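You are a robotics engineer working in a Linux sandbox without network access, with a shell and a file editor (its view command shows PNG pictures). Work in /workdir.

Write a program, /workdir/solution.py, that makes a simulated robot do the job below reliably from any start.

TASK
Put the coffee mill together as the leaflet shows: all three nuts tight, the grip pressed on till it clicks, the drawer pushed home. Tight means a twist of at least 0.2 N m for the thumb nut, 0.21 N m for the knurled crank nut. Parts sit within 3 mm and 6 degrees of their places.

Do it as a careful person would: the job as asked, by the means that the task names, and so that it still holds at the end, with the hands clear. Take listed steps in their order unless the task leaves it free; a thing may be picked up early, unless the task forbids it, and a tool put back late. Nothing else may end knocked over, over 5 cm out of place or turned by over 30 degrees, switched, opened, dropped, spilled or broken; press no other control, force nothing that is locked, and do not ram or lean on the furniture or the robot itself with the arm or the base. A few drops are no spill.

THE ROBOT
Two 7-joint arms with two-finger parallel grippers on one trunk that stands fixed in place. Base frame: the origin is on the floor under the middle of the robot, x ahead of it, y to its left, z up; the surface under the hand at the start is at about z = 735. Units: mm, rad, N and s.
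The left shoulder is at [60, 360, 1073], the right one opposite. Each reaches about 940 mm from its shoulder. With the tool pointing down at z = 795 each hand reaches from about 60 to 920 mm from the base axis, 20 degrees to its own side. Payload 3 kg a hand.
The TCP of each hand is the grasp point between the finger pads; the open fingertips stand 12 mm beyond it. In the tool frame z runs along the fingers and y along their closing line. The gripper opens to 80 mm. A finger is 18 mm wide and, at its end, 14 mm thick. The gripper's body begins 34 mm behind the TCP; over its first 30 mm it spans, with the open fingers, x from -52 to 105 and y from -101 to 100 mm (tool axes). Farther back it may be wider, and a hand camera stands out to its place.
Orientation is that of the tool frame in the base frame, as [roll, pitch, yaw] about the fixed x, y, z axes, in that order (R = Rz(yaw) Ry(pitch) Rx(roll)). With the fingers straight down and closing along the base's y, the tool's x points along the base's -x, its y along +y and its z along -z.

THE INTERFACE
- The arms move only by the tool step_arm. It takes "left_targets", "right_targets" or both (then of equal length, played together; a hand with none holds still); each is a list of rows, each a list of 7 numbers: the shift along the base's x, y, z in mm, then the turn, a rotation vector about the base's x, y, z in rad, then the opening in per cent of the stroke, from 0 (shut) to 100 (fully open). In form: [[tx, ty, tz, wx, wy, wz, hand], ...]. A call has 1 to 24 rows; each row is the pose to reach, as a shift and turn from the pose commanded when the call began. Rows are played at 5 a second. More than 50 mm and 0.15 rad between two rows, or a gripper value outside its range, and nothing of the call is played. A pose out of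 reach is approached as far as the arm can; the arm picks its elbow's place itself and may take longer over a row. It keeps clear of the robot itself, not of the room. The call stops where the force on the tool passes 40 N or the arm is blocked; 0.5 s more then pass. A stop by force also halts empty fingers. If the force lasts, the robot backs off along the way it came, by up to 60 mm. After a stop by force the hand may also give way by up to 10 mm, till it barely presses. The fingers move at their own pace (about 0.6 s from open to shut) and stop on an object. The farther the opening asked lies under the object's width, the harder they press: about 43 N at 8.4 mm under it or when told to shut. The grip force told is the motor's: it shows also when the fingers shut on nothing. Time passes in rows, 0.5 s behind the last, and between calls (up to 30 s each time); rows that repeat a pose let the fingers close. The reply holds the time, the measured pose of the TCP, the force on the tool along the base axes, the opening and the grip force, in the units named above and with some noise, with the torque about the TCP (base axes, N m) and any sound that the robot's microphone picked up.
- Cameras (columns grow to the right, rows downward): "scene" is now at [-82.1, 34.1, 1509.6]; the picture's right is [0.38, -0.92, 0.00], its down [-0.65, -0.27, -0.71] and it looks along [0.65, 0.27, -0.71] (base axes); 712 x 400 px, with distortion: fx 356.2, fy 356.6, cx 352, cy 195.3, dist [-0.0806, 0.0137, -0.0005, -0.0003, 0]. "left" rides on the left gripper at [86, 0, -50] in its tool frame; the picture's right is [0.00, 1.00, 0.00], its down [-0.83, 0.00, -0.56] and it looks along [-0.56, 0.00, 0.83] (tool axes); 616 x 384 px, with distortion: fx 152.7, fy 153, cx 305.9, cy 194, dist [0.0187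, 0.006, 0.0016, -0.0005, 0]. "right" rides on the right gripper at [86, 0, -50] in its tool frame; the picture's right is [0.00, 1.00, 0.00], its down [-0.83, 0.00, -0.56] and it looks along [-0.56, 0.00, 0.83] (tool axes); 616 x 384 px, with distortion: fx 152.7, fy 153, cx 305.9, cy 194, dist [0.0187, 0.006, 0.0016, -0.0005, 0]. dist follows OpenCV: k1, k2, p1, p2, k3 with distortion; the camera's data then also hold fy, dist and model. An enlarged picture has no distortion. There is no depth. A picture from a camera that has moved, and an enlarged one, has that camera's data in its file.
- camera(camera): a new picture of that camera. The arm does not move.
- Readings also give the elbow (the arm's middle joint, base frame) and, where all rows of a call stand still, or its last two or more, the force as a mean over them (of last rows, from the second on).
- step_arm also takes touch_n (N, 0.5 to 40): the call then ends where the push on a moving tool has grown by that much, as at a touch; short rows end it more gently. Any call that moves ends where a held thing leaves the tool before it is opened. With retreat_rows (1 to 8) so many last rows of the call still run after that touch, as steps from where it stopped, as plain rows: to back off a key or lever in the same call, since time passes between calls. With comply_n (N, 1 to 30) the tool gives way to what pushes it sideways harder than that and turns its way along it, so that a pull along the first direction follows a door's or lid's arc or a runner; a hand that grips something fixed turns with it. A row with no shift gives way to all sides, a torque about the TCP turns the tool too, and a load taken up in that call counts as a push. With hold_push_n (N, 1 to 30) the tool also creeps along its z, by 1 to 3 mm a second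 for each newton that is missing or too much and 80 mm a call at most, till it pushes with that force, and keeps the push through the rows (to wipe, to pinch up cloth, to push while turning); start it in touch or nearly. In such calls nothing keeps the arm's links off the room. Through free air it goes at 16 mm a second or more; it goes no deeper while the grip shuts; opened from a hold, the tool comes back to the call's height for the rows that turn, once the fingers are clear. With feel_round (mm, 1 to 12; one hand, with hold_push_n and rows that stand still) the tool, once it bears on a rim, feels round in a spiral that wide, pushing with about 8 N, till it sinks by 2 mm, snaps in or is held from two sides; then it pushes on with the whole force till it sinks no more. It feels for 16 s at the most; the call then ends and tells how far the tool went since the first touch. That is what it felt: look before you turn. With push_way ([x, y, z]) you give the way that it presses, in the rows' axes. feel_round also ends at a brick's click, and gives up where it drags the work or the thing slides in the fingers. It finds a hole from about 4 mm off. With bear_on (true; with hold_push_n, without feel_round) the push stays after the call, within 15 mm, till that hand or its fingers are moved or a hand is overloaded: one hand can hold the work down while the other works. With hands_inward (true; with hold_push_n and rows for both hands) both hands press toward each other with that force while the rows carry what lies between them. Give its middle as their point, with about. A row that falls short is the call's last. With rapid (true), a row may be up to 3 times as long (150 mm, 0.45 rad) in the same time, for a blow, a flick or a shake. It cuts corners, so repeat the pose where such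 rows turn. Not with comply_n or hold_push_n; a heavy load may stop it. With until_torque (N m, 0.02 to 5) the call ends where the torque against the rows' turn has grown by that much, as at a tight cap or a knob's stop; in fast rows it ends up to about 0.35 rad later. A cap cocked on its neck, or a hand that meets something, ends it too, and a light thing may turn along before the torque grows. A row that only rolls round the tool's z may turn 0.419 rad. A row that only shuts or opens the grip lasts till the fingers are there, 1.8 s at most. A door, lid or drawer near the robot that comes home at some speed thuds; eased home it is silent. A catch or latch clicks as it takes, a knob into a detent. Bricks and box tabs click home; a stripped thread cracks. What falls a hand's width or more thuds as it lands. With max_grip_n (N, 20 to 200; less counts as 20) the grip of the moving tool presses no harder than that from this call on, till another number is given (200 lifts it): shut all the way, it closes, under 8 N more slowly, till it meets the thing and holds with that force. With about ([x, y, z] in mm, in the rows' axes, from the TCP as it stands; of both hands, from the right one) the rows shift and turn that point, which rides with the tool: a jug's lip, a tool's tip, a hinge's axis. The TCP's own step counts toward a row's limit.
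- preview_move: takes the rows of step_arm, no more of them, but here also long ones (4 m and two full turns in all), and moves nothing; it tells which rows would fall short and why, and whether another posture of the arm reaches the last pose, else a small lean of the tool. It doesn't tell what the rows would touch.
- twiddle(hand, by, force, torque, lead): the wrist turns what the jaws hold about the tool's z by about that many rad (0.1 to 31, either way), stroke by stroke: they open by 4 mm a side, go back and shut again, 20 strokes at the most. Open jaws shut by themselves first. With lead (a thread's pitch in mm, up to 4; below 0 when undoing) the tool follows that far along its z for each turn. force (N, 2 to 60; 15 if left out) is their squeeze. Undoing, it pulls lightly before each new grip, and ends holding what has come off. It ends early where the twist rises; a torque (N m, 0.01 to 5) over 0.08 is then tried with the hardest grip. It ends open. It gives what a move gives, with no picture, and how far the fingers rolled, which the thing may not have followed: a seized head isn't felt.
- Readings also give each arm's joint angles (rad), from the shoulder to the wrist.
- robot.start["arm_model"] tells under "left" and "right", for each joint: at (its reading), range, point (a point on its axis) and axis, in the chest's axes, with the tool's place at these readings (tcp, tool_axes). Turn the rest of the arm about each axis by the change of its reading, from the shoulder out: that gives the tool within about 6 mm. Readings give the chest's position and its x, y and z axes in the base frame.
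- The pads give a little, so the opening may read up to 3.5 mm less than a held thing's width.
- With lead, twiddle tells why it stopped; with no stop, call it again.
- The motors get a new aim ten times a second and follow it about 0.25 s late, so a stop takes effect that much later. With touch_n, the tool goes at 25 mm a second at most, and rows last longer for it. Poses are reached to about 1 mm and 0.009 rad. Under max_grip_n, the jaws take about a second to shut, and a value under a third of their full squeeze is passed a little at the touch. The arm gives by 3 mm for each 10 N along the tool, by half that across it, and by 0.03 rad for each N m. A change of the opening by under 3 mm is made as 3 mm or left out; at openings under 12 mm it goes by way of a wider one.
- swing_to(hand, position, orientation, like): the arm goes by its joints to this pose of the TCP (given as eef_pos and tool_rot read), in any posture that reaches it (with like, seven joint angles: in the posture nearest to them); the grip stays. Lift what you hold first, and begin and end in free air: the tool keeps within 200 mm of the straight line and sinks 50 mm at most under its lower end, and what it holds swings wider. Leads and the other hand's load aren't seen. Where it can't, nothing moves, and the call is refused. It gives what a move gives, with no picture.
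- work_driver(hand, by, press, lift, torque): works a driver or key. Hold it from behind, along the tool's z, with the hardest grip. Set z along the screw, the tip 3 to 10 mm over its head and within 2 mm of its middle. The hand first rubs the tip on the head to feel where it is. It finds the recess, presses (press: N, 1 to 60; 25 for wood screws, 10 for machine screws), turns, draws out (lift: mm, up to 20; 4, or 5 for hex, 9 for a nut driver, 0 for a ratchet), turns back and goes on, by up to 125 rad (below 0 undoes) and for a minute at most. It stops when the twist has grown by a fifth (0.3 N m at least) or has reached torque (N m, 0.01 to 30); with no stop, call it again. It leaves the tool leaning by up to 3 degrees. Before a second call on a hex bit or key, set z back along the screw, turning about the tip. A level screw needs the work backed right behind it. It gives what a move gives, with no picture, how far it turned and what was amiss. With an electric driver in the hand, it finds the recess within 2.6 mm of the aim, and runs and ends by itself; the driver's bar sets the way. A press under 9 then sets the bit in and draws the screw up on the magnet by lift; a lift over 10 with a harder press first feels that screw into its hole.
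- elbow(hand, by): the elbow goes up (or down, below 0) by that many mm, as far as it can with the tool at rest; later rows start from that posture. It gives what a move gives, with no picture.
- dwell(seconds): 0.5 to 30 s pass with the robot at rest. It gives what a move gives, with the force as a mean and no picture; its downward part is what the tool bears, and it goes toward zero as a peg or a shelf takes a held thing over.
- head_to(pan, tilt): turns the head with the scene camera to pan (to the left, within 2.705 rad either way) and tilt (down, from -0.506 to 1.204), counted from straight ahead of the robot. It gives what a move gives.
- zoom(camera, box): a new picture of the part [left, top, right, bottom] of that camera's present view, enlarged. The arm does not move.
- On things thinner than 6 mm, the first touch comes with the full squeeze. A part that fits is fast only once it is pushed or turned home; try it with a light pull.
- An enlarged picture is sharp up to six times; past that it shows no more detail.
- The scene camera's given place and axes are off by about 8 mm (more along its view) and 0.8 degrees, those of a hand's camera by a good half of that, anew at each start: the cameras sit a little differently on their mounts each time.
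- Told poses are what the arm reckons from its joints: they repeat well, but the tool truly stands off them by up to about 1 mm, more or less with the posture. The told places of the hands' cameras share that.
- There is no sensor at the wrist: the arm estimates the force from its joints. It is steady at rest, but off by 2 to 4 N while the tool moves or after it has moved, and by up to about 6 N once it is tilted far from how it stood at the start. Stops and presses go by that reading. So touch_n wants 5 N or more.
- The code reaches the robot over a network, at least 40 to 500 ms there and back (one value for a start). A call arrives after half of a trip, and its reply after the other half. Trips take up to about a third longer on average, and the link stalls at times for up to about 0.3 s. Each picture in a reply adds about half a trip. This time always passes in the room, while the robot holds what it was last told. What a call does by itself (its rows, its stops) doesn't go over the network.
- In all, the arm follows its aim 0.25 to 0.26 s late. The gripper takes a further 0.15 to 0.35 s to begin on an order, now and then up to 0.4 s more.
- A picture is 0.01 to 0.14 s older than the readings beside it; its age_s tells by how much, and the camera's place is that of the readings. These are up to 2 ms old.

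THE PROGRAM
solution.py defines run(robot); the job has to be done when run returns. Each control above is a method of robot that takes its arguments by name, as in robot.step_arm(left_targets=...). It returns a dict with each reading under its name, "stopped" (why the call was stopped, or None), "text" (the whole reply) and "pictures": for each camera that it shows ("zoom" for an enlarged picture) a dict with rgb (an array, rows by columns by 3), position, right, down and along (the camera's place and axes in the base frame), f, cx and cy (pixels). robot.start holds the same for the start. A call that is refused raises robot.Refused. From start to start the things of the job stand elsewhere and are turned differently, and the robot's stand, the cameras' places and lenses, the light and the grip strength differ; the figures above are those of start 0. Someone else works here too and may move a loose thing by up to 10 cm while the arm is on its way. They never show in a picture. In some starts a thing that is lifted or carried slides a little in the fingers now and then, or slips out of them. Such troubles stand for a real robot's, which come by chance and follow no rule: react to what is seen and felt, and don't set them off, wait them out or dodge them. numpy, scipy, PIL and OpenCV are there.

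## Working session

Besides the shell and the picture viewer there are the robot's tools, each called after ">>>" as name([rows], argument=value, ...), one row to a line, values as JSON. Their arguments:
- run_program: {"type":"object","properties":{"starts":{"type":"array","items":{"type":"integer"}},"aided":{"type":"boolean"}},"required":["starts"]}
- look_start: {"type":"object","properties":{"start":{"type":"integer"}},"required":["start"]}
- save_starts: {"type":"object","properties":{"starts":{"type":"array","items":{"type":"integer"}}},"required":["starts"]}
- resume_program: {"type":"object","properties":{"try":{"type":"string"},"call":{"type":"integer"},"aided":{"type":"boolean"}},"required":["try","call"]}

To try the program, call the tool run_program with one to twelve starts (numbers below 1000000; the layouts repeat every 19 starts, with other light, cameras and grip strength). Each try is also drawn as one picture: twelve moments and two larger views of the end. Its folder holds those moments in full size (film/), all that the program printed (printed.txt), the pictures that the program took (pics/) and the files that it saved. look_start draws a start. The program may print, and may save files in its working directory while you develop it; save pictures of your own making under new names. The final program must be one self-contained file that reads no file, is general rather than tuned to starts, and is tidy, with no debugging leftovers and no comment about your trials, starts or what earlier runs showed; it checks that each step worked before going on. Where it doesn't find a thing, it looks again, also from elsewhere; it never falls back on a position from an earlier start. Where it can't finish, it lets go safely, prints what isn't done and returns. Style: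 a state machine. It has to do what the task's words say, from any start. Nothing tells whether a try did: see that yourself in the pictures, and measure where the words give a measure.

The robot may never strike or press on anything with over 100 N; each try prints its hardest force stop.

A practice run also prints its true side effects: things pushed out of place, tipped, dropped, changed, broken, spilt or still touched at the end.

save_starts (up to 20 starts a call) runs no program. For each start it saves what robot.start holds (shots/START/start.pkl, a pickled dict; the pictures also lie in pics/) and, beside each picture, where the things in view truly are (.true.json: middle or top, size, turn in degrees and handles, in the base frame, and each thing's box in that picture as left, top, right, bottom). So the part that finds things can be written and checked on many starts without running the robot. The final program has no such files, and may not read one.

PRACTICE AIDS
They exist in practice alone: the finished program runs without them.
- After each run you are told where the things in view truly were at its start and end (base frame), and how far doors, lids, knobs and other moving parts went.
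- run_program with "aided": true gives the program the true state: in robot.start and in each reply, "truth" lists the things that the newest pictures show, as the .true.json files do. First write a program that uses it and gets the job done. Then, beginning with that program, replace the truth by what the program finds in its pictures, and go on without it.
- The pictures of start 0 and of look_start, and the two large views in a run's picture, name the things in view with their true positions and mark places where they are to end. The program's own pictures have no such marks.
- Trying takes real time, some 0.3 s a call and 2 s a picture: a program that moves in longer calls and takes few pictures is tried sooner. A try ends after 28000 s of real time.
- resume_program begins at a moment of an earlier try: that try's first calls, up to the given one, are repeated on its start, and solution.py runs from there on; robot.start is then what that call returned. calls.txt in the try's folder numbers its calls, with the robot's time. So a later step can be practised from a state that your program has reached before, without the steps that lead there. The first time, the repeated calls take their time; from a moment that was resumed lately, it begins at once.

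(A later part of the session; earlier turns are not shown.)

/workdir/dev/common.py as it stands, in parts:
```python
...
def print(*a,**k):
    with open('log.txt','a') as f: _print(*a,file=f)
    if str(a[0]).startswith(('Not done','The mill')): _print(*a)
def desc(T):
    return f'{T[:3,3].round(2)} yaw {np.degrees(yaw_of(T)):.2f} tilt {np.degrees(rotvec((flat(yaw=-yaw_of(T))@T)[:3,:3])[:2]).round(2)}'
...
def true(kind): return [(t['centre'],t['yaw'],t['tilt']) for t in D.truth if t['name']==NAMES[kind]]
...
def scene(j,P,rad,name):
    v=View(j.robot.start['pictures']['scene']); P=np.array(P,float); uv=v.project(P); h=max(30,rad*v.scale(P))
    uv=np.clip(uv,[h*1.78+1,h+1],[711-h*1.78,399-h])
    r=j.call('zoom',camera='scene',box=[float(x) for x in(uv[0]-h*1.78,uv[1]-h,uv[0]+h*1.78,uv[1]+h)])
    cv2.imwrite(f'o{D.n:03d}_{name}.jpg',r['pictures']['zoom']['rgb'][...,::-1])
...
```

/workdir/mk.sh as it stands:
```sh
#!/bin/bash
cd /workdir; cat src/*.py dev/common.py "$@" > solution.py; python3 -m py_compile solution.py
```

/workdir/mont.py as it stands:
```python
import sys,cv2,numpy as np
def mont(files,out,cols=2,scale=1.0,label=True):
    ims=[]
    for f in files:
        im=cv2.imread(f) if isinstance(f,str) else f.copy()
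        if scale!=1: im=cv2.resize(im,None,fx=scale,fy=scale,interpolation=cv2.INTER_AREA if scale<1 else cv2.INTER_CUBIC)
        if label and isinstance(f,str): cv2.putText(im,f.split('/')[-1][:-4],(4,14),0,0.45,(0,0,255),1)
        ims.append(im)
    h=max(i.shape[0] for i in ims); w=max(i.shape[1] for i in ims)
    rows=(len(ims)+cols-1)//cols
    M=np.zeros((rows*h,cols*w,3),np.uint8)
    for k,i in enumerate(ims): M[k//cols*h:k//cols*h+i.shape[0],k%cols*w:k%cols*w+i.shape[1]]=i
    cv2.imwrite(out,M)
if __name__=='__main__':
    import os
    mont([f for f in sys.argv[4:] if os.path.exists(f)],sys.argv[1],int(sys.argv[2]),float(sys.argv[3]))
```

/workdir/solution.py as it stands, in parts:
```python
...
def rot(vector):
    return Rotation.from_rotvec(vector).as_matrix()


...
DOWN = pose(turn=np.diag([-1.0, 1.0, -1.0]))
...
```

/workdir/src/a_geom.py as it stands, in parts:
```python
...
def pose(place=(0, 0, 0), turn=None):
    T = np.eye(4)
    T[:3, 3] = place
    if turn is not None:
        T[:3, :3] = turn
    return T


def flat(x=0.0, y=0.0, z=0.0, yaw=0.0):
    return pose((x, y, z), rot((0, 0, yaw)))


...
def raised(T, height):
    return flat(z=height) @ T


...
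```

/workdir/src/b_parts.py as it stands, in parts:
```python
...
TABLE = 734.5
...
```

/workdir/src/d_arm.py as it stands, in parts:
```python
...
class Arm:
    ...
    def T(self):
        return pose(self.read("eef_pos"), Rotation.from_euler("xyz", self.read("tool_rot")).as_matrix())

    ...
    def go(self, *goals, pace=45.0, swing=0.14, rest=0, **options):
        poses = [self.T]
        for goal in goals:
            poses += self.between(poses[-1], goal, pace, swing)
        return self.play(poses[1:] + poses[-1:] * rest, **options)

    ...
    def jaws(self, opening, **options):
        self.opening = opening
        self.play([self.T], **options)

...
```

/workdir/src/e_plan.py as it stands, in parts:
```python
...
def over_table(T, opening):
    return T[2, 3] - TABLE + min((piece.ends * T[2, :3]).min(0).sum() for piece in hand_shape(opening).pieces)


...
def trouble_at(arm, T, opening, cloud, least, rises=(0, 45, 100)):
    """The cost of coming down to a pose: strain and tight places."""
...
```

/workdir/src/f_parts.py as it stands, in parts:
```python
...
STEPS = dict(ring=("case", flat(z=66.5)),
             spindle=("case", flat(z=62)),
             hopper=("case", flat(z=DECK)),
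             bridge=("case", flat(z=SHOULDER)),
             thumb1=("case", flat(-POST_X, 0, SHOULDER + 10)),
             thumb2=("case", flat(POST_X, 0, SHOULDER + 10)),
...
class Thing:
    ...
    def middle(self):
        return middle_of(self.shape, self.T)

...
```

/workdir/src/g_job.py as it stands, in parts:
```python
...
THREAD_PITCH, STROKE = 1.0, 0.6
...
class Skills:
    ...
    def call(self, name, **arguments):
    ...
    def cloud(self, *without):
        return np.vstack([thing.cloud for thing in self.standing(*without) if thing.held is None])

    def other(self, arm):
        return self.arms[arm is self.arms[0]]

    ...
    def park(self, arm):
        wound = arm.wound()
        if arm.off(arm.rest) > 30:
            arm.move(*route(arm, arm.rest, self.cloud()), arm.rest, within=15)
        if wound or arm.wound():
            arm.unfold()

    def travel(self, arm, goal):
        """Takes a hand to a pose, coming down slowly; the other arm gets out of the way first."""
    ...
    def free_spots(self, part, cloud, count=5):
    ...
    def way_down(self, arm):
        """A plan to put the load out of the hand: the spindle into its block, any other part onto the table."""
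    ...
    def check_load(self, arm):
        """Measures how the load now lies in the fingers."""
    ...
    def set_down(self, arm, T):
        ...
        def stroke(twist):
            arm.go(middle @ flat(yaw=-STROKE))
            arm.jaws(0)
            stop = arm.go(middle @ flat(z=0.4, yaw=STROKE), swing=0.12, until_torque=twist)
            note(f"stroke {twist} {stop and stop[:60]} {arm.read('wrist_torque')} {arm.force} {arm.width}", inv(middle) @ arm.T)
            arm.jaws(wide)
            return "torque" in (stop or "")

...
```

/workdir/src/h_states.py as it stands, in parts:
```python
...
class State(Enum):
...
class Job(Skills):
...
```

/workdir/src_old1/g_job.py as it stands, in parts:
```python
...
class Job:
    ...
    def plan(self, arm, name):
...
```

```bash
cd /workdir && cat src/h_states.py dev/trace.py dev/drop.py dev/common.py dev/t_tip.py
```

```text
# ---------------------------------------------------------------- the state machine

class State(Enum):
    SURVEY = auto()     # look over the table and find every thing
    CHOOSE = auto()     # take the leaflet's next step and plan it
    FETCH = auto()      # look at the part closely and pick it up
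    RELAY = auto()      # set it down so that it can be taken up better
    SHOVE = auto()      # tip it back onto its foot, or push it to where a hand can get at it
    FIT = auto()        # bring it onto its seat
    FASTEN = auto()     # tighten it, press it on or push it home
    CHECK = auto()      # see that it sits
    SLIDE = auto()      # slide the mill to where both hands reach it
    ALIGN = auto()      # turn the crank to where the leaflet shows it
    RECOVER = auto()    # get clear after something went wrong
    SEARCH = auto()     # look for a thing that is missing
    FINISH = auto()     # let go and park the arms


class Job(Skills):
    MOST_SETBACKS, MOST_STATES = 24, 300

    def __init__(self, robot):
        super().__init__(robot)
        self.part, self.plan, self.setbacks = None, Plan(np.inf), 0
        self.unfinished = State.SURVEY      # the state to take up again after a setback

    def run(self):
        state = State.SURVEY
        for _ in range(self.MOST_STATES):
            try:
                state = getattr(self, "on_" + state.name.lower())()
            except Trouble as trouble:
                print(f"{state.name.lower()}: {trouble}")
                if isinstance(trouble, Lost):
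                    self.miss(trouble.thing)
                self.setbacks += 1
                state = State.RECOVER if self.setbacks < self.MOST_SETBACKS else State.FINISH
            if state is State.FINISH:
                break
        self.on_finish()

    def miss(self, thing):
        if thing not in self.missing:
            self.missing.append(thing)

    def on_survey(self):
        self.survey(*((480, 0), (540, 60), (430, -60))[self.setbacks % 3])
        self.unfinished = None
        return State.CHOOSE

    def on_choose(self):
        if self.missing:
            return State.SEARCH
        if self.unfinished:
            return self.unfinished
        self.part = next((self.things[name] for name in STEPS if not self.things[name].done), None)
        if self.part is None:
            return State.FINISH
        self.plan = self.make_plan(self.part)
        return State.FETCH if self.plan.arm else State.SHOVE

    def on_shove(self):
        tree = cKDTree(self.part.cloud)
        loose = [thing for thing in self.standing() if thing.handling and not thing.on_mill and (thing.kind != "spindle" or tipped(thing.T))]
        near = sorted((thing for thing in loose if tree.query(thing.cloud)[0].min() < 45), key=lambda thing: thing is not self.part)
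        means = [(self.part, self.topple_plan)] * bool(tipped(self.part.T) and self.part.kind != "spindle")
        means += [(thing, self.shove_plan) for thing in near] + [(self.things["case"], self.give_way_plan)]
        for thing, planner in means:
            self.plan = planner(thing)
            if self.plan.arm:
                self.shove(self.plan.arm, thing, self.plan.goal)
                self.miss(thing)
                self.miss(self.part)
                return State.CHOOSE
        raise Lost(self.part, "is out of reach")

    def on_fetch(self):
        _, arm, grasp, _, direct = self.plan
        view, off = self.approach(arm, self.part, grasp)
        if off > 4:
            return State.CHOOSE
        self.pick(arm, self.part, grasp, view)
        return State.FIT if direct else State.RELAY

    def on_relay(self):
        self.unfinished = None
        self.set_down(self.plan.arm, self.plan.goal)
        if tilt_of(self.part.T) > 0.01:
            self.miss(self.part)
        return State.CHOOSE

    def on_fit(self):
        arm, kind, self.snapped = self.plan.arm, self.part.kind, False
        (self.slide_in if kind == "drawer" else self.lower)(arm, self.plan.goal)
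        self.release(arm, 20 if kind == "drawer" else 9)
        self.unfinished = State.FASTEN if kind in ("thumb", "knurled", "grip", "drawer") else State.CHECK
        over_posts = TABLE + 185 - arm.T[2, 3] if kind in ("ring", "spindle") else 0
        arm.move(raised(arm.T, max(45 if kind == "drawer" else 30, over_posts)), pace=12)
        return State.CHOOSE

    def on_fasten(self):
        (_, arm, grasp, seat, _), part = self.plan, self.part
        if part.kind == "drawer":
            self.push_home(arm, part, seat)
        elif part.kind == "grip":
            self.press_on(arm, part, seat, grasp)
        elif part.kind == "thumb":
            self.tighten(arm, part, seat @ flat(yaw=yaw_of(grasp.T @ DOWN)), self.twiddle)
        else:
            helper, spindle = self.other(arm), self.base(part)
            self.sight_crank(arm)
            self.block_crank(helper)
            seat = STEPS[part.name][1] @ flat(yaw=helper.bearing(spindle.T) + PI - yaw_of(spindle.T))
            self.tighten(arm, part, seat, self.ratchet)
        return State.CHECK

    def on_check(self):
        part, base = self.part, self.base(self.part)
        out, lean = (4, 0.2) if part.kind == "crank" else (2.6, 0.09)
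        if self.inspect(self.plan.arm, part, self.plan.goal) > out or tilt_of(part.T) > lean:
            self.unfinished = State.FASTEN if self.unfinished is State.FASTEN else None
            raise Trouble(f"the {part.kind} does not sit")
        turn = wrap(yaw_of(inv(base.T) @ part.T), PI / 2 if part.kind == "spindle" else 2 * PI)
        part.T = base.T @ STEPS[part.name][1] @ flat(yaw=turn)
        part.on_mill = part.done = True
        self.unfinished = dict(thumb2=State.SLIDE, knurled=State.ALIGN, drawer=State.ALIGN).get(part.name)
        return State.CHOOSE

    def on_slide(self):
        shift = self.mill_shift(self.other(self.plan.arm))
        if shift.any():
            self.drag_mill(self.plan.arm, shift)
        else:
            self.unfinished = None
        return State.CHOOSE

    def on_align(self):
        self.free_crank(self.other(self.plan.arm))
        self.plan = Plan(0, min(self.arms, key=lambda arm: np.linalg.norm(arm.shoulder - self.things["case"].middle)))
        self.align_crank(self.plan.arm)
        self.unfinished = None
        return State.CHOOSE

    def on_recover(self):
        for arm in self.arms:
            if arm.load and not arm.holds():
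                arm.load.T = arm.T @ arm.load.held
                self.miss(arm.load)
                arm.load.held = arm.load = self.unfinished = None
        arm = self.plan.arm
        if arm:
            self.get_clear(arm)
        if arm and arm.load:
            self.unfinished = State.FIT if self.plan.direct else State.RELAY
            plan = self.way_down(arm)
            if plan.arm and arm.load.kind != "spindle":
                self.plan, self.unfinished = plan, State.RELAY
                return State.RELAY
        return State.CHOOSE

    def on_search(self):
        thing = self.missing[0]
        seated = thing is self.part and self.unfinished in (State.FASTEN, State.CHECK)
        if not (seated and self.look_again(self.plan.arm, thing, self.plan.goal)):
            if seated:
                self.unfinished = None
            if not self.seek(thing):
                print(f"search: the {thing.kind} is not to be found")
                return State.FINISH
        self.missing.remove(thing)
        return State.CHOOSE

    def on_finish(self):
        for arm in sorted(self.arms, key=lambda arm: arm is not self.plan.arm) if self.things else ():
            with suppress(Trouble):
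                self.get_clear(arm)
                if arm.load and arm.holds() and self.way_down(arm).arm:
                    self.set_down(arm, self.way_down(arm).goal)
            with suppress(Trouble):
                self.park(arm)
        undone = [name for name in STEPS if name not in self.things or not self.things[name].done]
        undone += ["laying the crank along the bridge"] * (self.unfinished is State.ALIGN)
        print("Not done: " + ", ".join(undone) if undone else "The mill is put together.")


def run(robot):
    Job(robot).run()
def trace(name):
    f=getattr(Job,name)
    def g(s):
        if name!='on_choose': print('>>>',name,s.part and s.part.name,'t',s.reading['t'],'w',s.plan.arm and s.plan.arm.width,'call',D.n)
        r=f(s)
        if name=='on_survey':
            for t in s.things.values(): print('   FOUND',t.name,desc(t.T),t in s.missing)
        if name=='on_choose' and r is State.FETCH: p=s.plan; print('>>> PLAN',s.part.name,f'{p.cost:.1f}',p.arm.side,p.direct,desc(p.grasp.T@DOWN))
        if name=='on_check' and D.truth: print('   TRUE',true(s.part.kind),'case',true('case'),'crank',true('crank'))
        if name=='on_finish' and 'case' in s.things: scene(s,apply(s.things['case'].T,(0,0,90)),170,'end')
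        return r
    setattr(Job,name,g)
for n in dir(Job):
    if n.startswith('on_'): trace(n)
SURV=dict(views=[],back=[])
_ov=Arm.overlook; _zm=Arm.zoom
def pack(a,v): return (v.rgb,v.f,v.centre,v.T,a.T,a.width)
def zoom(a,m,size):
    v=_zm(a,m,size)
    if not a.job.things:
        if size==0.29: SURV['views'].append(pack(a,v))
        if size==0.55:
            SURV['back'].append(pack(a,v))
            if len(SURV['back'])==3: pickle.dump((camera_pose(a.job.robot.start['pictures']['scene']),SURV['views'],SURV['back'],None),open('survey.pkl','wb'))
    elif size==0.29: pickle.dump(pack(a,v),open(f'v{D.n:03d}.pkl','wb'))
    return v
Arm.zoom=zoom
_sp=Job.spot_part
def spot_part(j,arms,part,views,around,tried):
    pickle.dump((part.name,around,j.top,{t.name:t.T for t in j.standing()}),open(f'spot{D.n:03d}.pkl','wb'))
    if D.truth: print('   SPOT',D.n,part.name,around,'TRUE',true(part.kind))
    r=_sp(j,arms,part,views,around,tried); print('   SPOTTED',r,desc(part.T),part.middle); return r
Job.spot_part=spot_part

_cf=confirm
def confirm(kind,guesses,first,second):
    s,T=_cf(kind,guesses,first,second); print(f'   CONFIRM [{D.n}] {kind} {s:.2f} lean {np.degrees(tilt_of(T)):.0f}',middle_of(SHAPES[kind],T).round())
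    overlay(second,[(SHAPES[kind],T)],'confirm_'+kind); return s,T
# practice only: drops each part once on purpose on its way to the seat; parts after the hopper are only set down again
DROP=dict(done=set(),rng=None)
Job.MOST_SETBACKS=40; Job.MOST_STATES=400
_fit=Job.on_fit
def on_fit(j):
    part,arm=j.part,j.plan.arm
    if DROP['rng'] is None: DROP['rng']=np.random.default_rng(int(j.things['case'].T[0,3]*1000)%100000)
    rng=DROP['rng']
    if part.name not in DROP['done']:
        DROP['done'].add(part.name)
        j.park(j.other(arm))
        goal=raised(j.base(part).T@j.plan.goal@flat(y=-108*(part.kind=='drawer'))@inv(part.held),part.handling.rise+1)
        A,B=route(arm,goal,j.cloud()); arm.move(A); P=arm.between(A,B)
        far=np.linalg.norm((A-B)[:2,3]); s=rng.uniform(0,max(0.05,1-170/far)); k=int(s*len(P))
        rows=arm.rows(P[:k+2],arm.T)
        for r in rows[max(0,k-1):]: r[6]=float(min(100,(arm.width+3)/.8))
        j.call('step_arm',**{arm.side+'_targets':rows[:24]}); arm.jaws(0)
        print('>>> DROPPED',part.name,f'at {s:.2f} of {far:.0f}',desc(A))
        j.call('camera',camera='scene'); print('   LIES',true(part.kind))
        j.check_load(arm)
    if part.kind in('ring','spindle','hopper'): return _fit(j)
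    j.set_down(arm,j.way_down(arm).goal); part.done=True; j.unfinished=None
    print('>>> RECOVERED',part.name)
    return State.CHOOSE
Job.on_fit=on_fit
_ch=Job.on_choose
def on_choose(j):
    r=_ch(j)
    if r is State.FETCH: print('   goal',desc(j.plan.goal),'from',desc(j.part.T))
    return r
Job.on_choose=on_choose
_se=Job.on_search
def skip(j,part,why):
    print('>>> GAVE UP',part.name,why); part.done=True; j.unfinished=None
    j.call('camera',camera='scene'); print('   LIES',true(part.kind))
    if true(part.kind): scene(j,true(part.kind)[0][0],90,'gaveup_'+part.name)
    j.missing.clear(); part.T=j.base(part).T@STEPS[part.name][1]
def on_search(j):
    th=j.missing[0]; DROP[th.name]=DROP.get(th.name,0)+1
    if DROP[th.name]>5 and th.name!='case': skip(j,th,'loop'); return State.CHOOSE
    r=_se(j)
    if r is State.FINISH and th.name!='case': skip(j,th,'not found'); return State.CHOOSE
    return r
Job.on_search=on_search

_base=Job.base
def base(j,part):
    b=_base(j,part)
    if b.name=='crank' and not b.on_mill: b=Thing('crank',j.things['spindle'].T@STEPS['crank'][1])
    return b
Job.base=base


import pickle, os, time
np.set_printoptions(precision=2,suppress=True,linewidth=200)
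_print=print
def print(*a,**k):
    with open('log.txt','a') as f: _print(*a,file=f)
    if str(a[0]).startswith(('Not done','The mill')): _print(*a)
def desc(T):
    return f'{T[:3,3].round(2)} yaw {np.degrees(yaw_of(T)):.2f} tilt {np.degrees(rotvec((flat(yaw=-yaw_of(T))@T)[:3,:3])[:2]).round(2)}'
NAMES=dict(case='coffee mill case',ring='ring burr',spindle='burr spindle',hopper='brass mill hopper',bridge='bearing bridge',crank='mill crank',drawer='wooden mill drawer',thumb='thumb nut',knurled='knurled crank nut',grip='crank grip',block='spindle block')
class D: n=0; job=None; truth=None; pics=True; fits=[]
def overlay(view,items,name,s=1.0):
    im=cv2.resize(view.rgb[...,::-1],None,fx=s,fy=s,interpolation=cv2.INTER_CUBIC)
    for shape,T in items:
        E=view.outline(shape,T,7/view.scale(T[:3,3]))
        for u in view.project(apply(T,E[:,:3])): cv2.circle(im,(int((u[0]+.5)*s*8-4),int((u[1]+.5)*s*8-4)),6,(255,0,255),-1,cv2.LINE_AA,3)
    cv2.imwrite(f'o{D.n:03d}_{name}.jpg',im,[1,92])
_refine=refine
def refine(shape,T,views,spread,*a,**k):
    T2,q=_refine(shape,T,views,spread,*a,**k)
    if not D.job.things: return T2,q
    kind=next((k for k,s in SHAPES.items() if s is shape),'x')
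    print(f'   [{D.n}] fit {kind} {desc(T2)} share {q:.2f} | moved {desc(inv(T)@T2)}')
    if D.pics: overlay(views[-1],[(shape,T2)],kind)
    v=views[-1]; pickle.dump((kind,v.rgb,v.f,v.centre,v.T,T2,D.job.reading),open(f'f{D.n:03d}_{kind}.pkl','wb'))
    return T2,q
_call=Skills.call
def call(s,name,**k):
    D.n+=1; D.job=s
    r=_call(s,name,**k)
    if r.get('truth'): D.truth=r['truth']
    if name not in('zoom','camera'):
        extra=[l for l in r['text'].split('\n') if not l.startswith(('t:','left_','right_','chest','head ','left joints','right joints','stops so far'))]
        if extra or r['stopped']: print("   !",D.n,name,str(extra or r["stopped"]).replace("the force on the tool changed by as much as was asked; the commanded pose now lies on the row's line, as far along as the tool got","TOUCH")[:260])
    return r
Skills.call=call
def show(a,tag=''):
    print(f'[{D.n}]',tag,'t',a.job.reading['t'],desc(a.T@DOWN),'F',a.force,'M',a.read('wrist_torque'),'w',a.width,a.read('grip_force'))
def true(kind): return [(t['centre'],t['yaw'],t['tilt']) for t in D.truth if t['name']==NAMES[kind]]
def from_truth(things):
    out={}
    for kind,name in NAMES.items():
        for i,t in enumerate([t for t in things if t['name']==name]):
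            T=flat(*t['centre'][:2],t['foot_top_z'][0]-.5+8*(kind=='spindle'),np.radians(t['yaw']))@flat(-39.7*(kind=='crank'),-31.3*(kind=='drawer'))
            nm=kind+(str(i+1) if kind=='thumb' else ''); out[nm]=Thing(nm,T)
    out['block']=Thing('block',raised(out['spindle'].T,-14))
    return out
def all_truth(n):
    import json
    best={}
    for c in('scene','left','right'):
        ts=json.load(open(f'/workdir/shots/{n%19}/pics/000_{c}.true.json'))['things']
        for t in ts: best[(t['name'],tuple(t['centre']))]=t
    return list(best.values())
def scene(j,P,rad,name):
    v=View(j.robot.start['pictures']['scene']); P=np.array(P,float); uv=v.project(P); h=max(30,rad*v.scale(P))
    uv=np.clip(uv,[h*1.78+1,h+1],[711-h*1.78,399-h])
    r=j.call('zoom',camera='scene',box=[float(x) for x in(uv[0]-h*1.78,uv[1]-h,uv[0]+h*1.78,uv[1]+h)])
    cv2.imwrite(f'o{D.n:03d}_{name}.jpg',r['pictures']['zoom']['rgb'][...,::-1])
def say(r): print('   TEXT',[l for l in r['text'].split('\n') if not l.startswith(('t:','left_','right_','chest','head ','left joints','right joints','stops so far'))],{k:v for k,v in r.items() if not k.startswith(('left_','right_','chest','head','text','truth','pictures'))})

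def note(tag,T): print(f'   [{D.n}] {tag}',desc(T))
def setup(robot,n):
    j=Job(robot); D.job=j; j.things=from_truth(all_truth(n)); j.scene_lens=View(robot.start['pictures']['scene'])
    found,top=pickle.load(open(f'/workdir/dev/got{n%19}.pkl','rb')); j.top=top
    z0=j.things['drawer'].T[2,3]
    for t in j.things.values(): t.T[2,3]+=734.5-z0
    j.things['leaflet']=Thing('leaflet',found['leaflet'])
    return j
def which(robot):
    c=[t for t in robot.start['truth'] if t['name']==NAMES['case']][0]['centre']
    return min(range(19),key=lambda n:np.linalg.norm(from_truth(all_truth(n))['case'].T[:2,3]-c[:2]))
def resumed(robot,n,done=(),cal=True):
    st=pickle.load(open(f'/workdir/shots/{n}/start.pkl','rb')); robot.start.update(st)
    j=setup(robot,n); j.call('dwell',seconds=.5); seen=[]
    for c in('scene','left','right'): j.call('camera',camera=c); seen+=[t for t in D.truth if t not in seen]
    D.truth=seen
    for name in ('case',)+tuple(STEPS):
        th=j.things[name]; t=true(th.kind)
        if name in done:
            th.T=j.base(th).T@STEPS[name][1]; th.done=th.on_mill=True
            if name in('spindle','crank'): th.T=flat(*th.T[:3,3],np.radians(t[0][1]))
        elif t and th.kind!='thumb': th.T=flat(*t[0][0][:2],TABLE+14*(name=='spindle'),np.radians(t[0][1]))@flat(-39.7*(name=='crank'),-31.3*(name=='drawer'))
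    for a in j.arms:
        a.opening=a.width
        if cal and a.width>20: print('cal',a.calibrate())
    return j
exec(open('/workdir/dev/base.py').read())
ims=[]
def top(j,th):
    im=np.full((250,250,3),255,np.uint8); c=th.middle[:2]
    for t in j.things.values():
        for p in t.cloud:
            u=(p[:2]-c)*.6; col=(0,0,255) if t is th else (0,0,0) if p[2]>TABLE+45 else (160,160,160)
            cv2.circle(im,(int(125-u[1]),int(125-u[0])),1,col,-1)
    return im
rng=np.random.default_rng(1)
kinds=dict(k.split(':') for k in sys.argv[1].split(','))
for n in map(int,sys.argv[2:]):
    r=Fake(); r.start=pickle.load(open(f'/workdir/shots/{n}/start.pkl','rb')); j=setup(r,n)
    for name in STEPS:
        th=j.things[name]; T0=th.T
        if name in kinds:
                rest=resting_poses(th.kind)[int(kinds[name])]
                s=f'{n:2d} {name:8s} tilt {np.degrees(tilt_of(rest)):.0f}'; t0=time.time()
                for trial in range(4):
                    cloud=j.cloud(th); keep={t:t.T for t in j.things.values()}
                    for _ in range(200):
                        u=rng.uniform(0,1); p=T0[:2,3]*u+(1-u)*j.things['case'].T[:2,3]+rng.normal(0,30,2)
                        th.T=flat(*p,TABLE,rng.uniform(0,7))@rest
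                        if cKDTree(cloud[:,:2]).query(th.cloud[:,:2])[0].min()>3 and inside_by(j.top,th.cloud).min()>5: break
                    s+=' |'; j.part=th
                    for k in range(7):
                        p=j.make_plan(th)
                        if not p.arm:
                            def shove(arm,thing,stroke):
                                global s
                                d=(stroke[-1]-stroke[0])[:2,3]
                                if len(stroke)>2:
                                    s+=f' topple{j.plan.cost:.0f}'; thing.T=flat(*thing.middle[:2]+20*unit(d),TABLE,heading_of(thing.T))@resting_poses(th.kind)[1 if th.kind in LYING or tilt_of(thing.T)>2.2 else 0]
                                elif thing.on_mill: d-=14*unit(d); s+=f' MILL{np.linalg.norm(d):.0f}'; j.shift_mill(flat(*d)@thing.T)
                                else: d-=11*unit(d); s+=f' shove{"" if thing is th else thing.name}{np.linalg.norm(d):.0f}'; thing.T=flat(*d)@thing.T
                            j.shove=shove
                            try: j.on_shove(); j.missing=[]; continue
                            except Lost: s+=' STUCK'; ims.append(top(j,th)); cv2.imwrite(f'/tmp/stuck{n}.png',np.hstack(ims)); break
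                        s+=f' {p.cost:.0f}'+p.arm.side[0]
                        if p.direct: break
                        s+=f'>{np.degrees(tilt_of(p.goal)):.0f}'
                        th.T=p.goal
                        if tilt_of(th.T)<0.5: th.T=grounded(th.shape,flat(*th.T[:3,3],yaw_of(th.T)),TABLE)
                        elif th.kind!='spindle': a=th.T[:3,2]; th.T=flat(*th.middle[:2],TABLE,np.arctan2(a[1],a[0]))@resting_poses(th.kind)[2*(th.kind=='ring')]
                    for t,T in keep.items(): t.T=T
                print(s,f'{time.time()-t0:.0f}s',flush=True)
        th.T=j.base(th).T@STEPS[name][1]; th.on_mill=True
```

```bash
cd /workdir && cat dev/base.py && (time python3 dev/t_tip.py crank:1,knurled:0,drawer:1,ring:2 3 11) 2>&1 | tail -20; python3 mont.py /tmp/st.png 1 1 /tmp/stuck3.png /tmp/stuck11.png
```

```text
import sys,os
src=''.join(open(f'/workdir/src/{n}').read() for n in sorted(os.listdir('/workdir/src')) if n.endswith('.py'))
exec(compile(src,'src','exec'))
_r=refine
exec(compile(open('/workdir/dev/common.py').read(),'common','exec'))
refine=_r; print=_print
def draw(view,items,s=1.5,gap=7):
    im=cv2.resize(view.rgb[...,::-1],None,fx=s,fy=s,interpolation=cv2.INTER_CUBIC)
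    for shape,T in items:
        E=view.outline(shape,T,gap/view.scale(T[:3,3]))
        for u in view.project(apply(T,E[:,:3])): cv2.circle(im,(int((u[0]+.5)*s*8-4),int((u[1]+.5)*s*8-4)),7,(255,0,255),-1,cv2.LINE_AA,3)
    return im
class Fake: pass
def fake_job(n):
    r=Fake(); r.start=pickle.load(open(f'/workdir/shots/{n}/start.pkl','rb')); j=Job(r); j.things=from_truth(all_truth(n))
    return j
def loadfit(p):
    kind,rgb,f,c,cam,T,rd=pickle.load(open(p,'rb'))
    v=View(dict(rgb=rgb,f=f[0],fy=f[1],cx=c[0],cy=c[1]),cam)
    hs=[(pose(rd[s+'_eef_pos'],Rotation.from_euler('xyz',rd[s+'_tool_rot']).as_matrix()),rd[s+'_grip_width']) for s in('left','right')]
    H,w=min(hs,key=lambda h:np.linalg.norm(h[0][:3,3]-cam[:3,3])); v.blinds=[(Solid(*hand_shape(w).pieces[:9]),H)]; v.hand=H; v.w=w
    return kind,v,T
def mkview(v):
    w=View(dict(rgb=v[0],f=v[1][0],fy=v[1][1],cx=v[2][0],cy=v[2][1]),v[3]); w.blinds=[(Solid(*hand_shape(v[5]).pieces[:9]),v[4])]; return w
 3 ring     tilt 90 | shove59 topple5 5l>90 3r>9 3l | topple2 8l>90 3r>9 3l | 4l>90 3r>9 3l | 5l>9 3l 32s
 3 crank    tilt 90 | shove29 shove29 shove89 topple1 3l | topple3 5l | topple1 3l | topple3 8l>0 3l 25s
 3 knurled  tilt 90 | 8l>90 6r>9 2l | 7l>9 2l | 8l>9 2l | 7l>9 2l 13s
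 3 drawer   tilt 90 | topple8 4l>0 1l | STUCK | topple1 2l | shove89 STUCK 27s
11 ring     tilt 90 | 4l>9 3l | 5l>9 3l | 3l>90 3r>9 3l | MILL40 STUCK 27s
11 crank    tilt 90 | topple4 4l | topple4 4l | shove89 topple1 7l>0 4l | topple5 4l 15s
11 knurled  tilt 90 | 11l>90 5r>9 2l | 13l>90 5r>9 2l | shove59 shove119 11l>90 5r>9 2l | 6l>9 2l 45s
11 drawer   tilt 90 | topple1 2l | topple1 3l | topple1 2l | topple1 2l 2s

real	3m7.127s
user	3m7.104s
sys	0m0.071s
```

View /tmp/st.png

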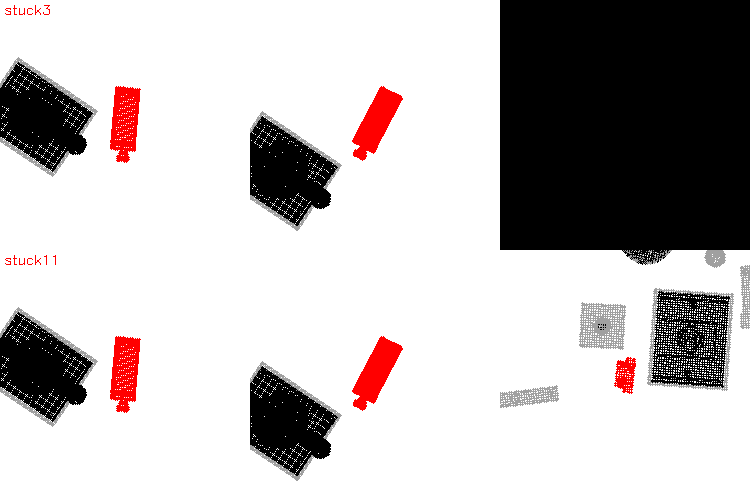

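```bash
cd /workdir && cat > dev/drop2.py <<'EOF'
# practice only: lets chosen parts fall from a leaning hand till they lie otherwise than upright; after recovery they are only set down
DROP=dict(done=set(),rng=None,tries={})
Job.MOST_SETBACKS=60; Job.MOST_STATES=500
SKIP=('ring','spindle','thumb2')
_sv=Job.on_survey
def on_survey(j):
    r=_sv(j)
    for n in SKIP: j.things[n].done=True
    return r
Job.on_survey=on_survey
_fit=Job.on_fit
def on_fit(j):
    part,arm=j.part,j.plan.arm
    if DROP['rng'] is None: DROP['rng']=np.random.default_rng(int(j.things['case'].T[0,3]*1000)%100000)
    rng=DROP['rng']
    if part.name not in DROP['done']:
        DROP['tries'][part.name]=DROP['tries'].get(part.name,0)+1
        j.park(j.other(arm))
        spot=next(j.free_spots(part,j.cloud()))
        H=raised(flat(*spot-part.middle[:2])@arm.T,TABLE+120-arm.T[2,3])
        j.travel(arm,H)
        for _ in range(30):
            lean=rng.uniform(0.7,1.1); a=rng.uniform(0,7)
            if part.kind in('bridge','crank','drawer'): ax=(arm.T@part.held)[:3,int(part.kind=='drawer')]*rng.choice([-1,1])
            else: ax=np.array([np.cos(a),np.sin(a),0])
            G=pose(H[:3,3],rot(lean*ax)@H[:3,:3]); G=raised(G,max(0,25-over_table(G,40)))
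            if trouble_at(arm,G,60,j.cloud(),10,(0,))<4: break
        else: G=H
        arm.go(G); arm.jaws(min(80,arm.width+25)); j.call('dwell',seconds=1.5); arm.go(raised(H,60)); arm.jaws(0)
        j.call('camera',camera=arm.side); a=true(part.kind); j.call('camera',camera='scene'); a=a+true(part.kind)
        print('>>> DROPPED',part.name,desc(G@DOWN),'LIES',a)
        if any(t[2]>30 for t in a) or DROP['tries'][part.name]>=2: DROP['done'].add(part.name)
        j.check_load(arm)
    j.set_down(arm,j.way_down(arm).goal); part.done=True; j.unfinished=None
    print('>>> RECOVERED',part.name)
    return State.CHOOSE
Job.on_fit=on_fit
_ch=Job.on_choose
def on_choose(j):
    r=_ch(j)
    if r is State.FETCH: print('   goal',desc(j.plan.goal),'from',desc(j.part.T))
    return r
Job.on_choose=on_choose
_se=Job.on_search
def skip(j,part,why):
    print('>>> GAVE UP',part.name,why); part.done=True; j.unfinished=None
    j.call('camera',camera='scene'); print('   LIES',true(part.kind))
    if true(part.kind): scene(j,true(part.kind)[0][0],90,'gaveup_'+part.name)
    j.missing.clear(); part.T=flat(0,0,0)
def on_search(j):
    th=j.missing[0]; DROP[th.name]=DROP.get(th.name,0)+1
    if DROP[th.name]>6 and th.name!='case': skip(j,th,'loop'); return State.CHOOSE
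    r=_se(j)
    if r is State.FINISH and th.name!='case': skip(j,th,'not found'); return State.CHOOSE
    return r
Job.on_search=on_search

_base=Job.base
def base(j,part):
    b=_base(j,part); sp=j.things['case'].T@STEPS['spindle'][1]
    if b.name=='spindle': b=Thing('spindle',sp)
    if b.name=='crank': b=Thing('crank',sp@STEPS['crank'][1])
    return b
Job.base=base
EOF
cat >> dev/trace.py <<'EOF'

_sh=Job.shove
def shove(j,arm,thing,stroke):
    print('>>> STROKE',thing.name,arm.side,len(stroke),f'{j.plan.cost:.1f}',desc(stroke[0]@DOWN),'to',stroke[-1][:3,3],'thing',desc(thing.T))
    _sh(j,arm,thing,stroke)
Job.shove=shove
EOF
./mk.sh dev/trace.py dev/drop2.py && cat dev/dropstat.py log.sh
```

```text
import sys,re
for d in sys.argv[1:]:
    print('==',d); L=open(d+'/log.txt').read().split('\n'); s=''
    for l in L:
        if l.startswith('>>> DROPPED'): s+='\n '+l.split()[2]+' @'+l.split()[4]; want=1
        elif 'LIES' in l and want: s+=' '+'/'.join(re.findall(r', (\d+)\)',l)); want=0
        elif 'CONFIRM' in l: m=re.search(r'\[(\d+)\] \w+ ([-\d.]+) lean (\d+)',l); s+=f' C{m[1]}:{m[2]}/{m[3]}'
        elif 'SPOTTED False' in l: s+=' -'
        elif l.startswith('>>> on_shove'): s+=' SHOVE'
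        elif l.startswith('>>> on_relay'): s+=' relay'
        elif l.startswith('>>> RECOVERED'): s+=' OK'
        elif l.startswith('>>> on_check'): s+=' fitted'
        elif 'unfolded' in l: s+=' unf'
        elif l.startswith('>>> GAVE'): s+=' GAVEUP-'+l.split()[3]
        elif re.match(r'[a-z]+: ',l) and 'left the fingers' not in l: s+=' ['+l.split(': ',1)[1].replace('the ','')[:28]+']'
        elif 'passed its limit' in l: s+=' FORCE'+l.split()[1]
    print(s[:1900])
#!/bin/bash
# condensed log of a run folder
for d in "$@"; do echo "== $d"; grep -v "] fit \|TOUCH\|] down\|] stroke\|recognise\|] find\|] seen\|] inspect\|   TRUE\|FOUND.*False\|>>> on_\(fetch\|fit\|check\|fasten\|slide\|align\|survey\|relay\)\|>>> PLAN.*True\|fingers rolled\|the torque grew\|] slid" $d/log.txt | cut -c1-${W:-150} | head -${N:-40}; done
```

>>> run_program(starts=[0,3,11,17], aided=true)

```text
start 0: the program ran to its end; ended at 289 s after 232 calls; force stops 0; side effects: none; picture: runs/042_start0/film.png
truly, at the start (base frame, mm): coffee mill case middle [547.0, 468.0, 808.0], turned 179.0 degrees; ring burr middle [541.0, 595.0, 748.0], turned 174.0 degrees; burr spindle middle [636.0, 631.0, 804.0], turned -102.0 degrees; brass mill hopper middle [619.0, 771.0, 757.0], turned 122.0 degrees; bearing bridge middle [416.0, 692.0, 740.0], turned -78.0 degrees; mill crank middle [684.0, 20.0, 748.0], turned -81.0 degrees; wooden mill drawer middle [700.0, 383.0, 754.0], turned -179.0 degrees; thumb nut middle [536.0, 314.0, 742.0], turned 99.0 degrees; thumb nut middle [506.0, 114.0, 742.0], turned -45.0 degrees; knurled crank nut middle [610.0, 280.0, 745.0], turned -130.0 degrees; crank grip middle [571.0, 121.0, 752.0], turned 9.0 degrees; spindle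 block middle [636.0, 631.0, 742.0], turned -102.0 degrees; table up button middle [345.0, 40.0, 692.0], slid to -0.0 (shut 0.0, open 2.0); table down button middle [345.0, -3.0, 692.0], slid to -0.0 (shut 0.0, open 2.0); sit-stand table top middle [696.0, 445.0, 688.0], slid to -0.0 (shut 0.0, open 400.0)
truly, at the end (base frame, mm): coffee mill case middle [547.0, 468.0, 808.0], turned 179.0 degrees; ring burr middle [541.0, 595.0, 748.0], turned 174.0 degrees; burr spindle middle [636.0, 631.0, 804.0], turned -102.0 degrees; brass mill hopper middle [399.0, -55.0, 769.0], turned -123.0 degrees; bearing bridge middle [416.0, 692.0, 740.0], turned -78.0 degrees; mill crank middle [684.0, 20.0, 748.0], turned -81.0 degrees; wooden mill drawer middle [700.0, 383.0, 754.0], turned -179.0 degrees; thumb nut middle [536.0, 314.0, 742.0], turned 99.0 degrees; thumb nut middle [506.0, 114.0, 742.0], turned -45.0 degrees; knurled crank nut middle [610.0, 280.0, 745.0], turned -130.0 degrees; crank grip middle [571.0, 121.0, 752.0], turned 9.0 degrees
truly, parts that move: table up button slides from 0 (shut) to 2 (open) mm: -0 at the start, -0 to -0 on the way, -0 at the end; table down button slides from 0 (shut) to 2 (open) mm: -0 at the start, -0 to -0 on the way, -0 at the end; sit-stand table top slides from 0 (shut) to 400 (open) mm: -0 at the start, -0 to -0 on the way, -0 at the end
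Not done: bridge, thumb1, crank, knurled, grip, drawer

start 3: the program ran to its end; ended at 1938 s after 791 calls; force stops 0; side effects: none; picture: runs/042_start3/film.png
truly, at the start (base frame, mm): coffee mill case middle [768.0, 334.0, 808.0], turned -124.0 degrees; ring burr middle [488.0, 385.0, 748.0], turned -129.0 degrees; burr spindle middle [577.0, 527.0, 804.0], turned -79.0 degrees; brass mill hopper middle [558.0, 753.0, 757.0], turned -146.0 degrees; bearing bridge middle [690.0, 681.0, 740.0], turned -56.0 degrees; mill crank middle [580.0, 101.0, 748.0], turned -61.0 degrees; wooden mill drawer middle [720.0, 148.0, 754.0], turned 125.0 degrees; thumb nut middle [546.0, 261.0, 742.0], turned 162.0 degrees; thumb nut middle [751.0, -8.0, 742.0], turned -94.0 degrees; knurled crank nut middle [493.0, 245.0, 745.0], turned 175.0 degrees; crank grip middle [463.0, 44.0, 752.0], turned -156.0 degrees; spindle block middle [577.0, 527.0, 742.0], turned -79.0 degrees; table up button middle [345.0, -10.0, 692.0], slid to -0.0 (shut 0.0, open 2.0); table down button middle [345.0, -53.0, 692.0], slid to -0.0 (shut 0.0, open 2.0)
truly, at the end (base frame, mm): coffee mill case middle [768.0, 334.0, 808.0], turned -124.0 degrees; ring burr middle [488.0, 385.0, 748.0], turned -129.0 degrees; burr spindle middle [577.0, 527.0, 804.0], turned -79.0 degrees; brass mill hopper middle [465.0, 156.0, 757.0], turned -92.0 degrees; bearing bridge middle [645.0, -54.0, 740.0], turned -90.0 degrees; mill crank middle [554.0, -131.0, 748.0], turned -90.0 degrees; wooden mill drawer middle [809.0, 94.0, 754.0], turned -121.0 degrees; thumb nut middle [570.0, -40.0, 742.0], turned -40.0 degrees; knurled crank nut middle [613.0, 80.0, 745.0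], turned -49.0 degrees; crank grip middle [449.0, -113.0, 752.0], turned -105.0 degrees
truly, parts that move: table up button slides from 0 (shut) to 2 (open) mm: -0 at the start, -0 to -0 on the way, -0 at the end; table down button slides from 0 (shut) to 2 (open) mm: -0 at the start, -0 to -0 on the way, -0 at the end; sit-stand table top slides from 0 (shut) to 400 (open) mm: -0 at the start, -0 to -0 on the way, -0 at the end
The mill is put together.

start 11: the program ran to its end; ended at 5377 s after 1804 calls; force stops 2, the hardest at 54 N; side effects: cmill crown on the floor; picture: runs/042_start11/film.png
truly, at the start (base frame, mm): coffee mill case middle [524.0, 401.0, 808.0], turned 176.0 degrees; ring burr middle [561.0, 647.0, 748.0], turned -58.0 degrees; burr spindle middle [581.0, 528.0, 804.0], turned -93.0 degrees; brass mill hopper middle [730.0, 454.0, 757.0], turned -11.0 degrees; bearing bridge middle [460.0, 674.0, 740.0], turned -83.0 degrees; mill crank middle [629.0, 287.0, 748.0], turned 3.0 degrees; wooden mill drawer middle [726.0, -96.0, 754.0], turned 35.0 degrees; thumb nut middle [638.0, 184.0, 742.0], turned -81.0 degrees; thumb nut middle [456.0, 142.0, 742.0], turned 102.0 degrees; knurled crank nut middle [693.0, 148.0, 745.0], turned -164.0 degrees; crank grip middle [696.0, 340.0, 752.0], turned 69.0 degrees; spindle block middle [581.0, 528.0, 742.0], turned -93.0 degrees; table up button middle [395.0, -60.0, 692.0], slid to -0.0 (shut 0.0, open 2.0); table down button middle [395.0, -103.0, 692.0], slid to -0.0 (shut 0.0, open 2.0)
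truly, at the end (base frame, mm): coffee mill case middle [524.0, 401.0, 808.0], turned 176.0 degrees; ring burr middle [561.0, 647.0, 748.0], turned -58.0 degrees; burr spindle middle [581.0, 528.0, 804.0], turned -93.0 degrees; brass mill hopper middle [626.0, -212.0, 769.0], turned -131.0 degrees; bearing bridge middle [614.0, -10.0, 746.0], turned -95.0 degrees; mill crank middle [575.0, 128.0, 748.0], turned -60.0 degrees; wooden mill drawer middle [726.0, -96.0, 754.0], turned 35.0 degrees; thumb nut middle [528.0, 26.0, 742.0], turned -24.0 degrees; thumb nut middle [456.0, 142.0, 742.0], turned 102.0 degrees; crank grip middle [696.0, 340.0, 752.0], turned 69.0 degrees
truly, parts that move: table up button slides from 0 (shut) to 2 (open) mm: -0 at the start, -0 to -0 on the way, -0 at the end; table down button slides from 0 (shut) to 2 (open) mm: -0 at the start, -0 to -0 on the way, -0 at the end; sit-stand table top slides from 0 (shut) to 400 (open) mm: -0 at the start, -0 to -0 on the way, -0 at the end
Not done: grip, drawer

start 17: the program ran to its end; ended at 2081 s after 815 calls; force stops 1, the hardest at 62 N; side effects: cmill crown on the floor; picture: runs/042_start17/film.png
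truly, at the start (base frame, mm): coffee mill case middle [666.0, -118.0, 808.0], turned -16.0 degrees; ring burr middle [514.0, -172.0, 748.0], turned -110.0 degrees; burr spindle middle [715.0, -340.0, 804.0], turned -55.0 degrees; brass mill hopper middle [570.0, -474.0, 757.0], turned -72.0 degrees; bearing bridge middle [538.0, 18.0, 740.0], turned -179.0 degrees; mill crank middle [742.0, -488.0, 748.0], turned -94.0 degrees; wooden mill drawer middle [820.0, -593.0, 754.0], turned 174.0 degrees; thumb nut middle [611.0, -782.0, 742.0], turned -98.0 degrees; thumb nut middle [613.0, -385.0, 742.0], turned -44.0 degrees; knurled crank nut middle [491.0, -612.0, 745.0], turned 81.0 degrees; crank grip middle [565.0, -648.0, 752.0], turned -158.0 degrees
truly, at the end (base frame, mm): coffee mill case middle [666.0, -118.0, 808.0], turned -16.0 degrees; ring burr middle [514.0, -172.0, 748.0], turned -110.0 degrees; burr spindle middle [715.0, -340.0, 804.0], turned -55.0 degrees; brass mill hopper middle [532.0, -290.0, 757.0], turned -67.0 degrees; bearing bridge middle [516.0, 54.0, 740.0], turned 90.0 degrees; mill crank middle [804.0, 37.0, 742.0], turned -31.0 degrees; wooden mill drawer middle [812.0, -627.0, 754.0], turned 177.0 degrees; thumb nut middle [660.0, 74.0, 742.0], turned -71.0 degrees; thumb nut middle [684.0, 71.0, 745.0], turned 150.0 degrees; knurled crank nut middle [611.0, -811.0, 10.0], turned 166.0 degrees; crank grip middle [592.0, 71.0, 752.0], turned 165.0 degrees
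truly, parts that move: table up button slides from 0 (shut) to 2 (open) mm: -0 at the start, -0 to -0 on the way, -0 at the end; table down button slides from 0 (shut) to 2 (open) mm: -0 at the start, -0 to -0 on the way, -0 at the end; sit-stand table top slides from 0 (shut) to 400 (open) mm: -0 at the start, -0 to -0 on the way, -0 at the end
The mill is put together.
```

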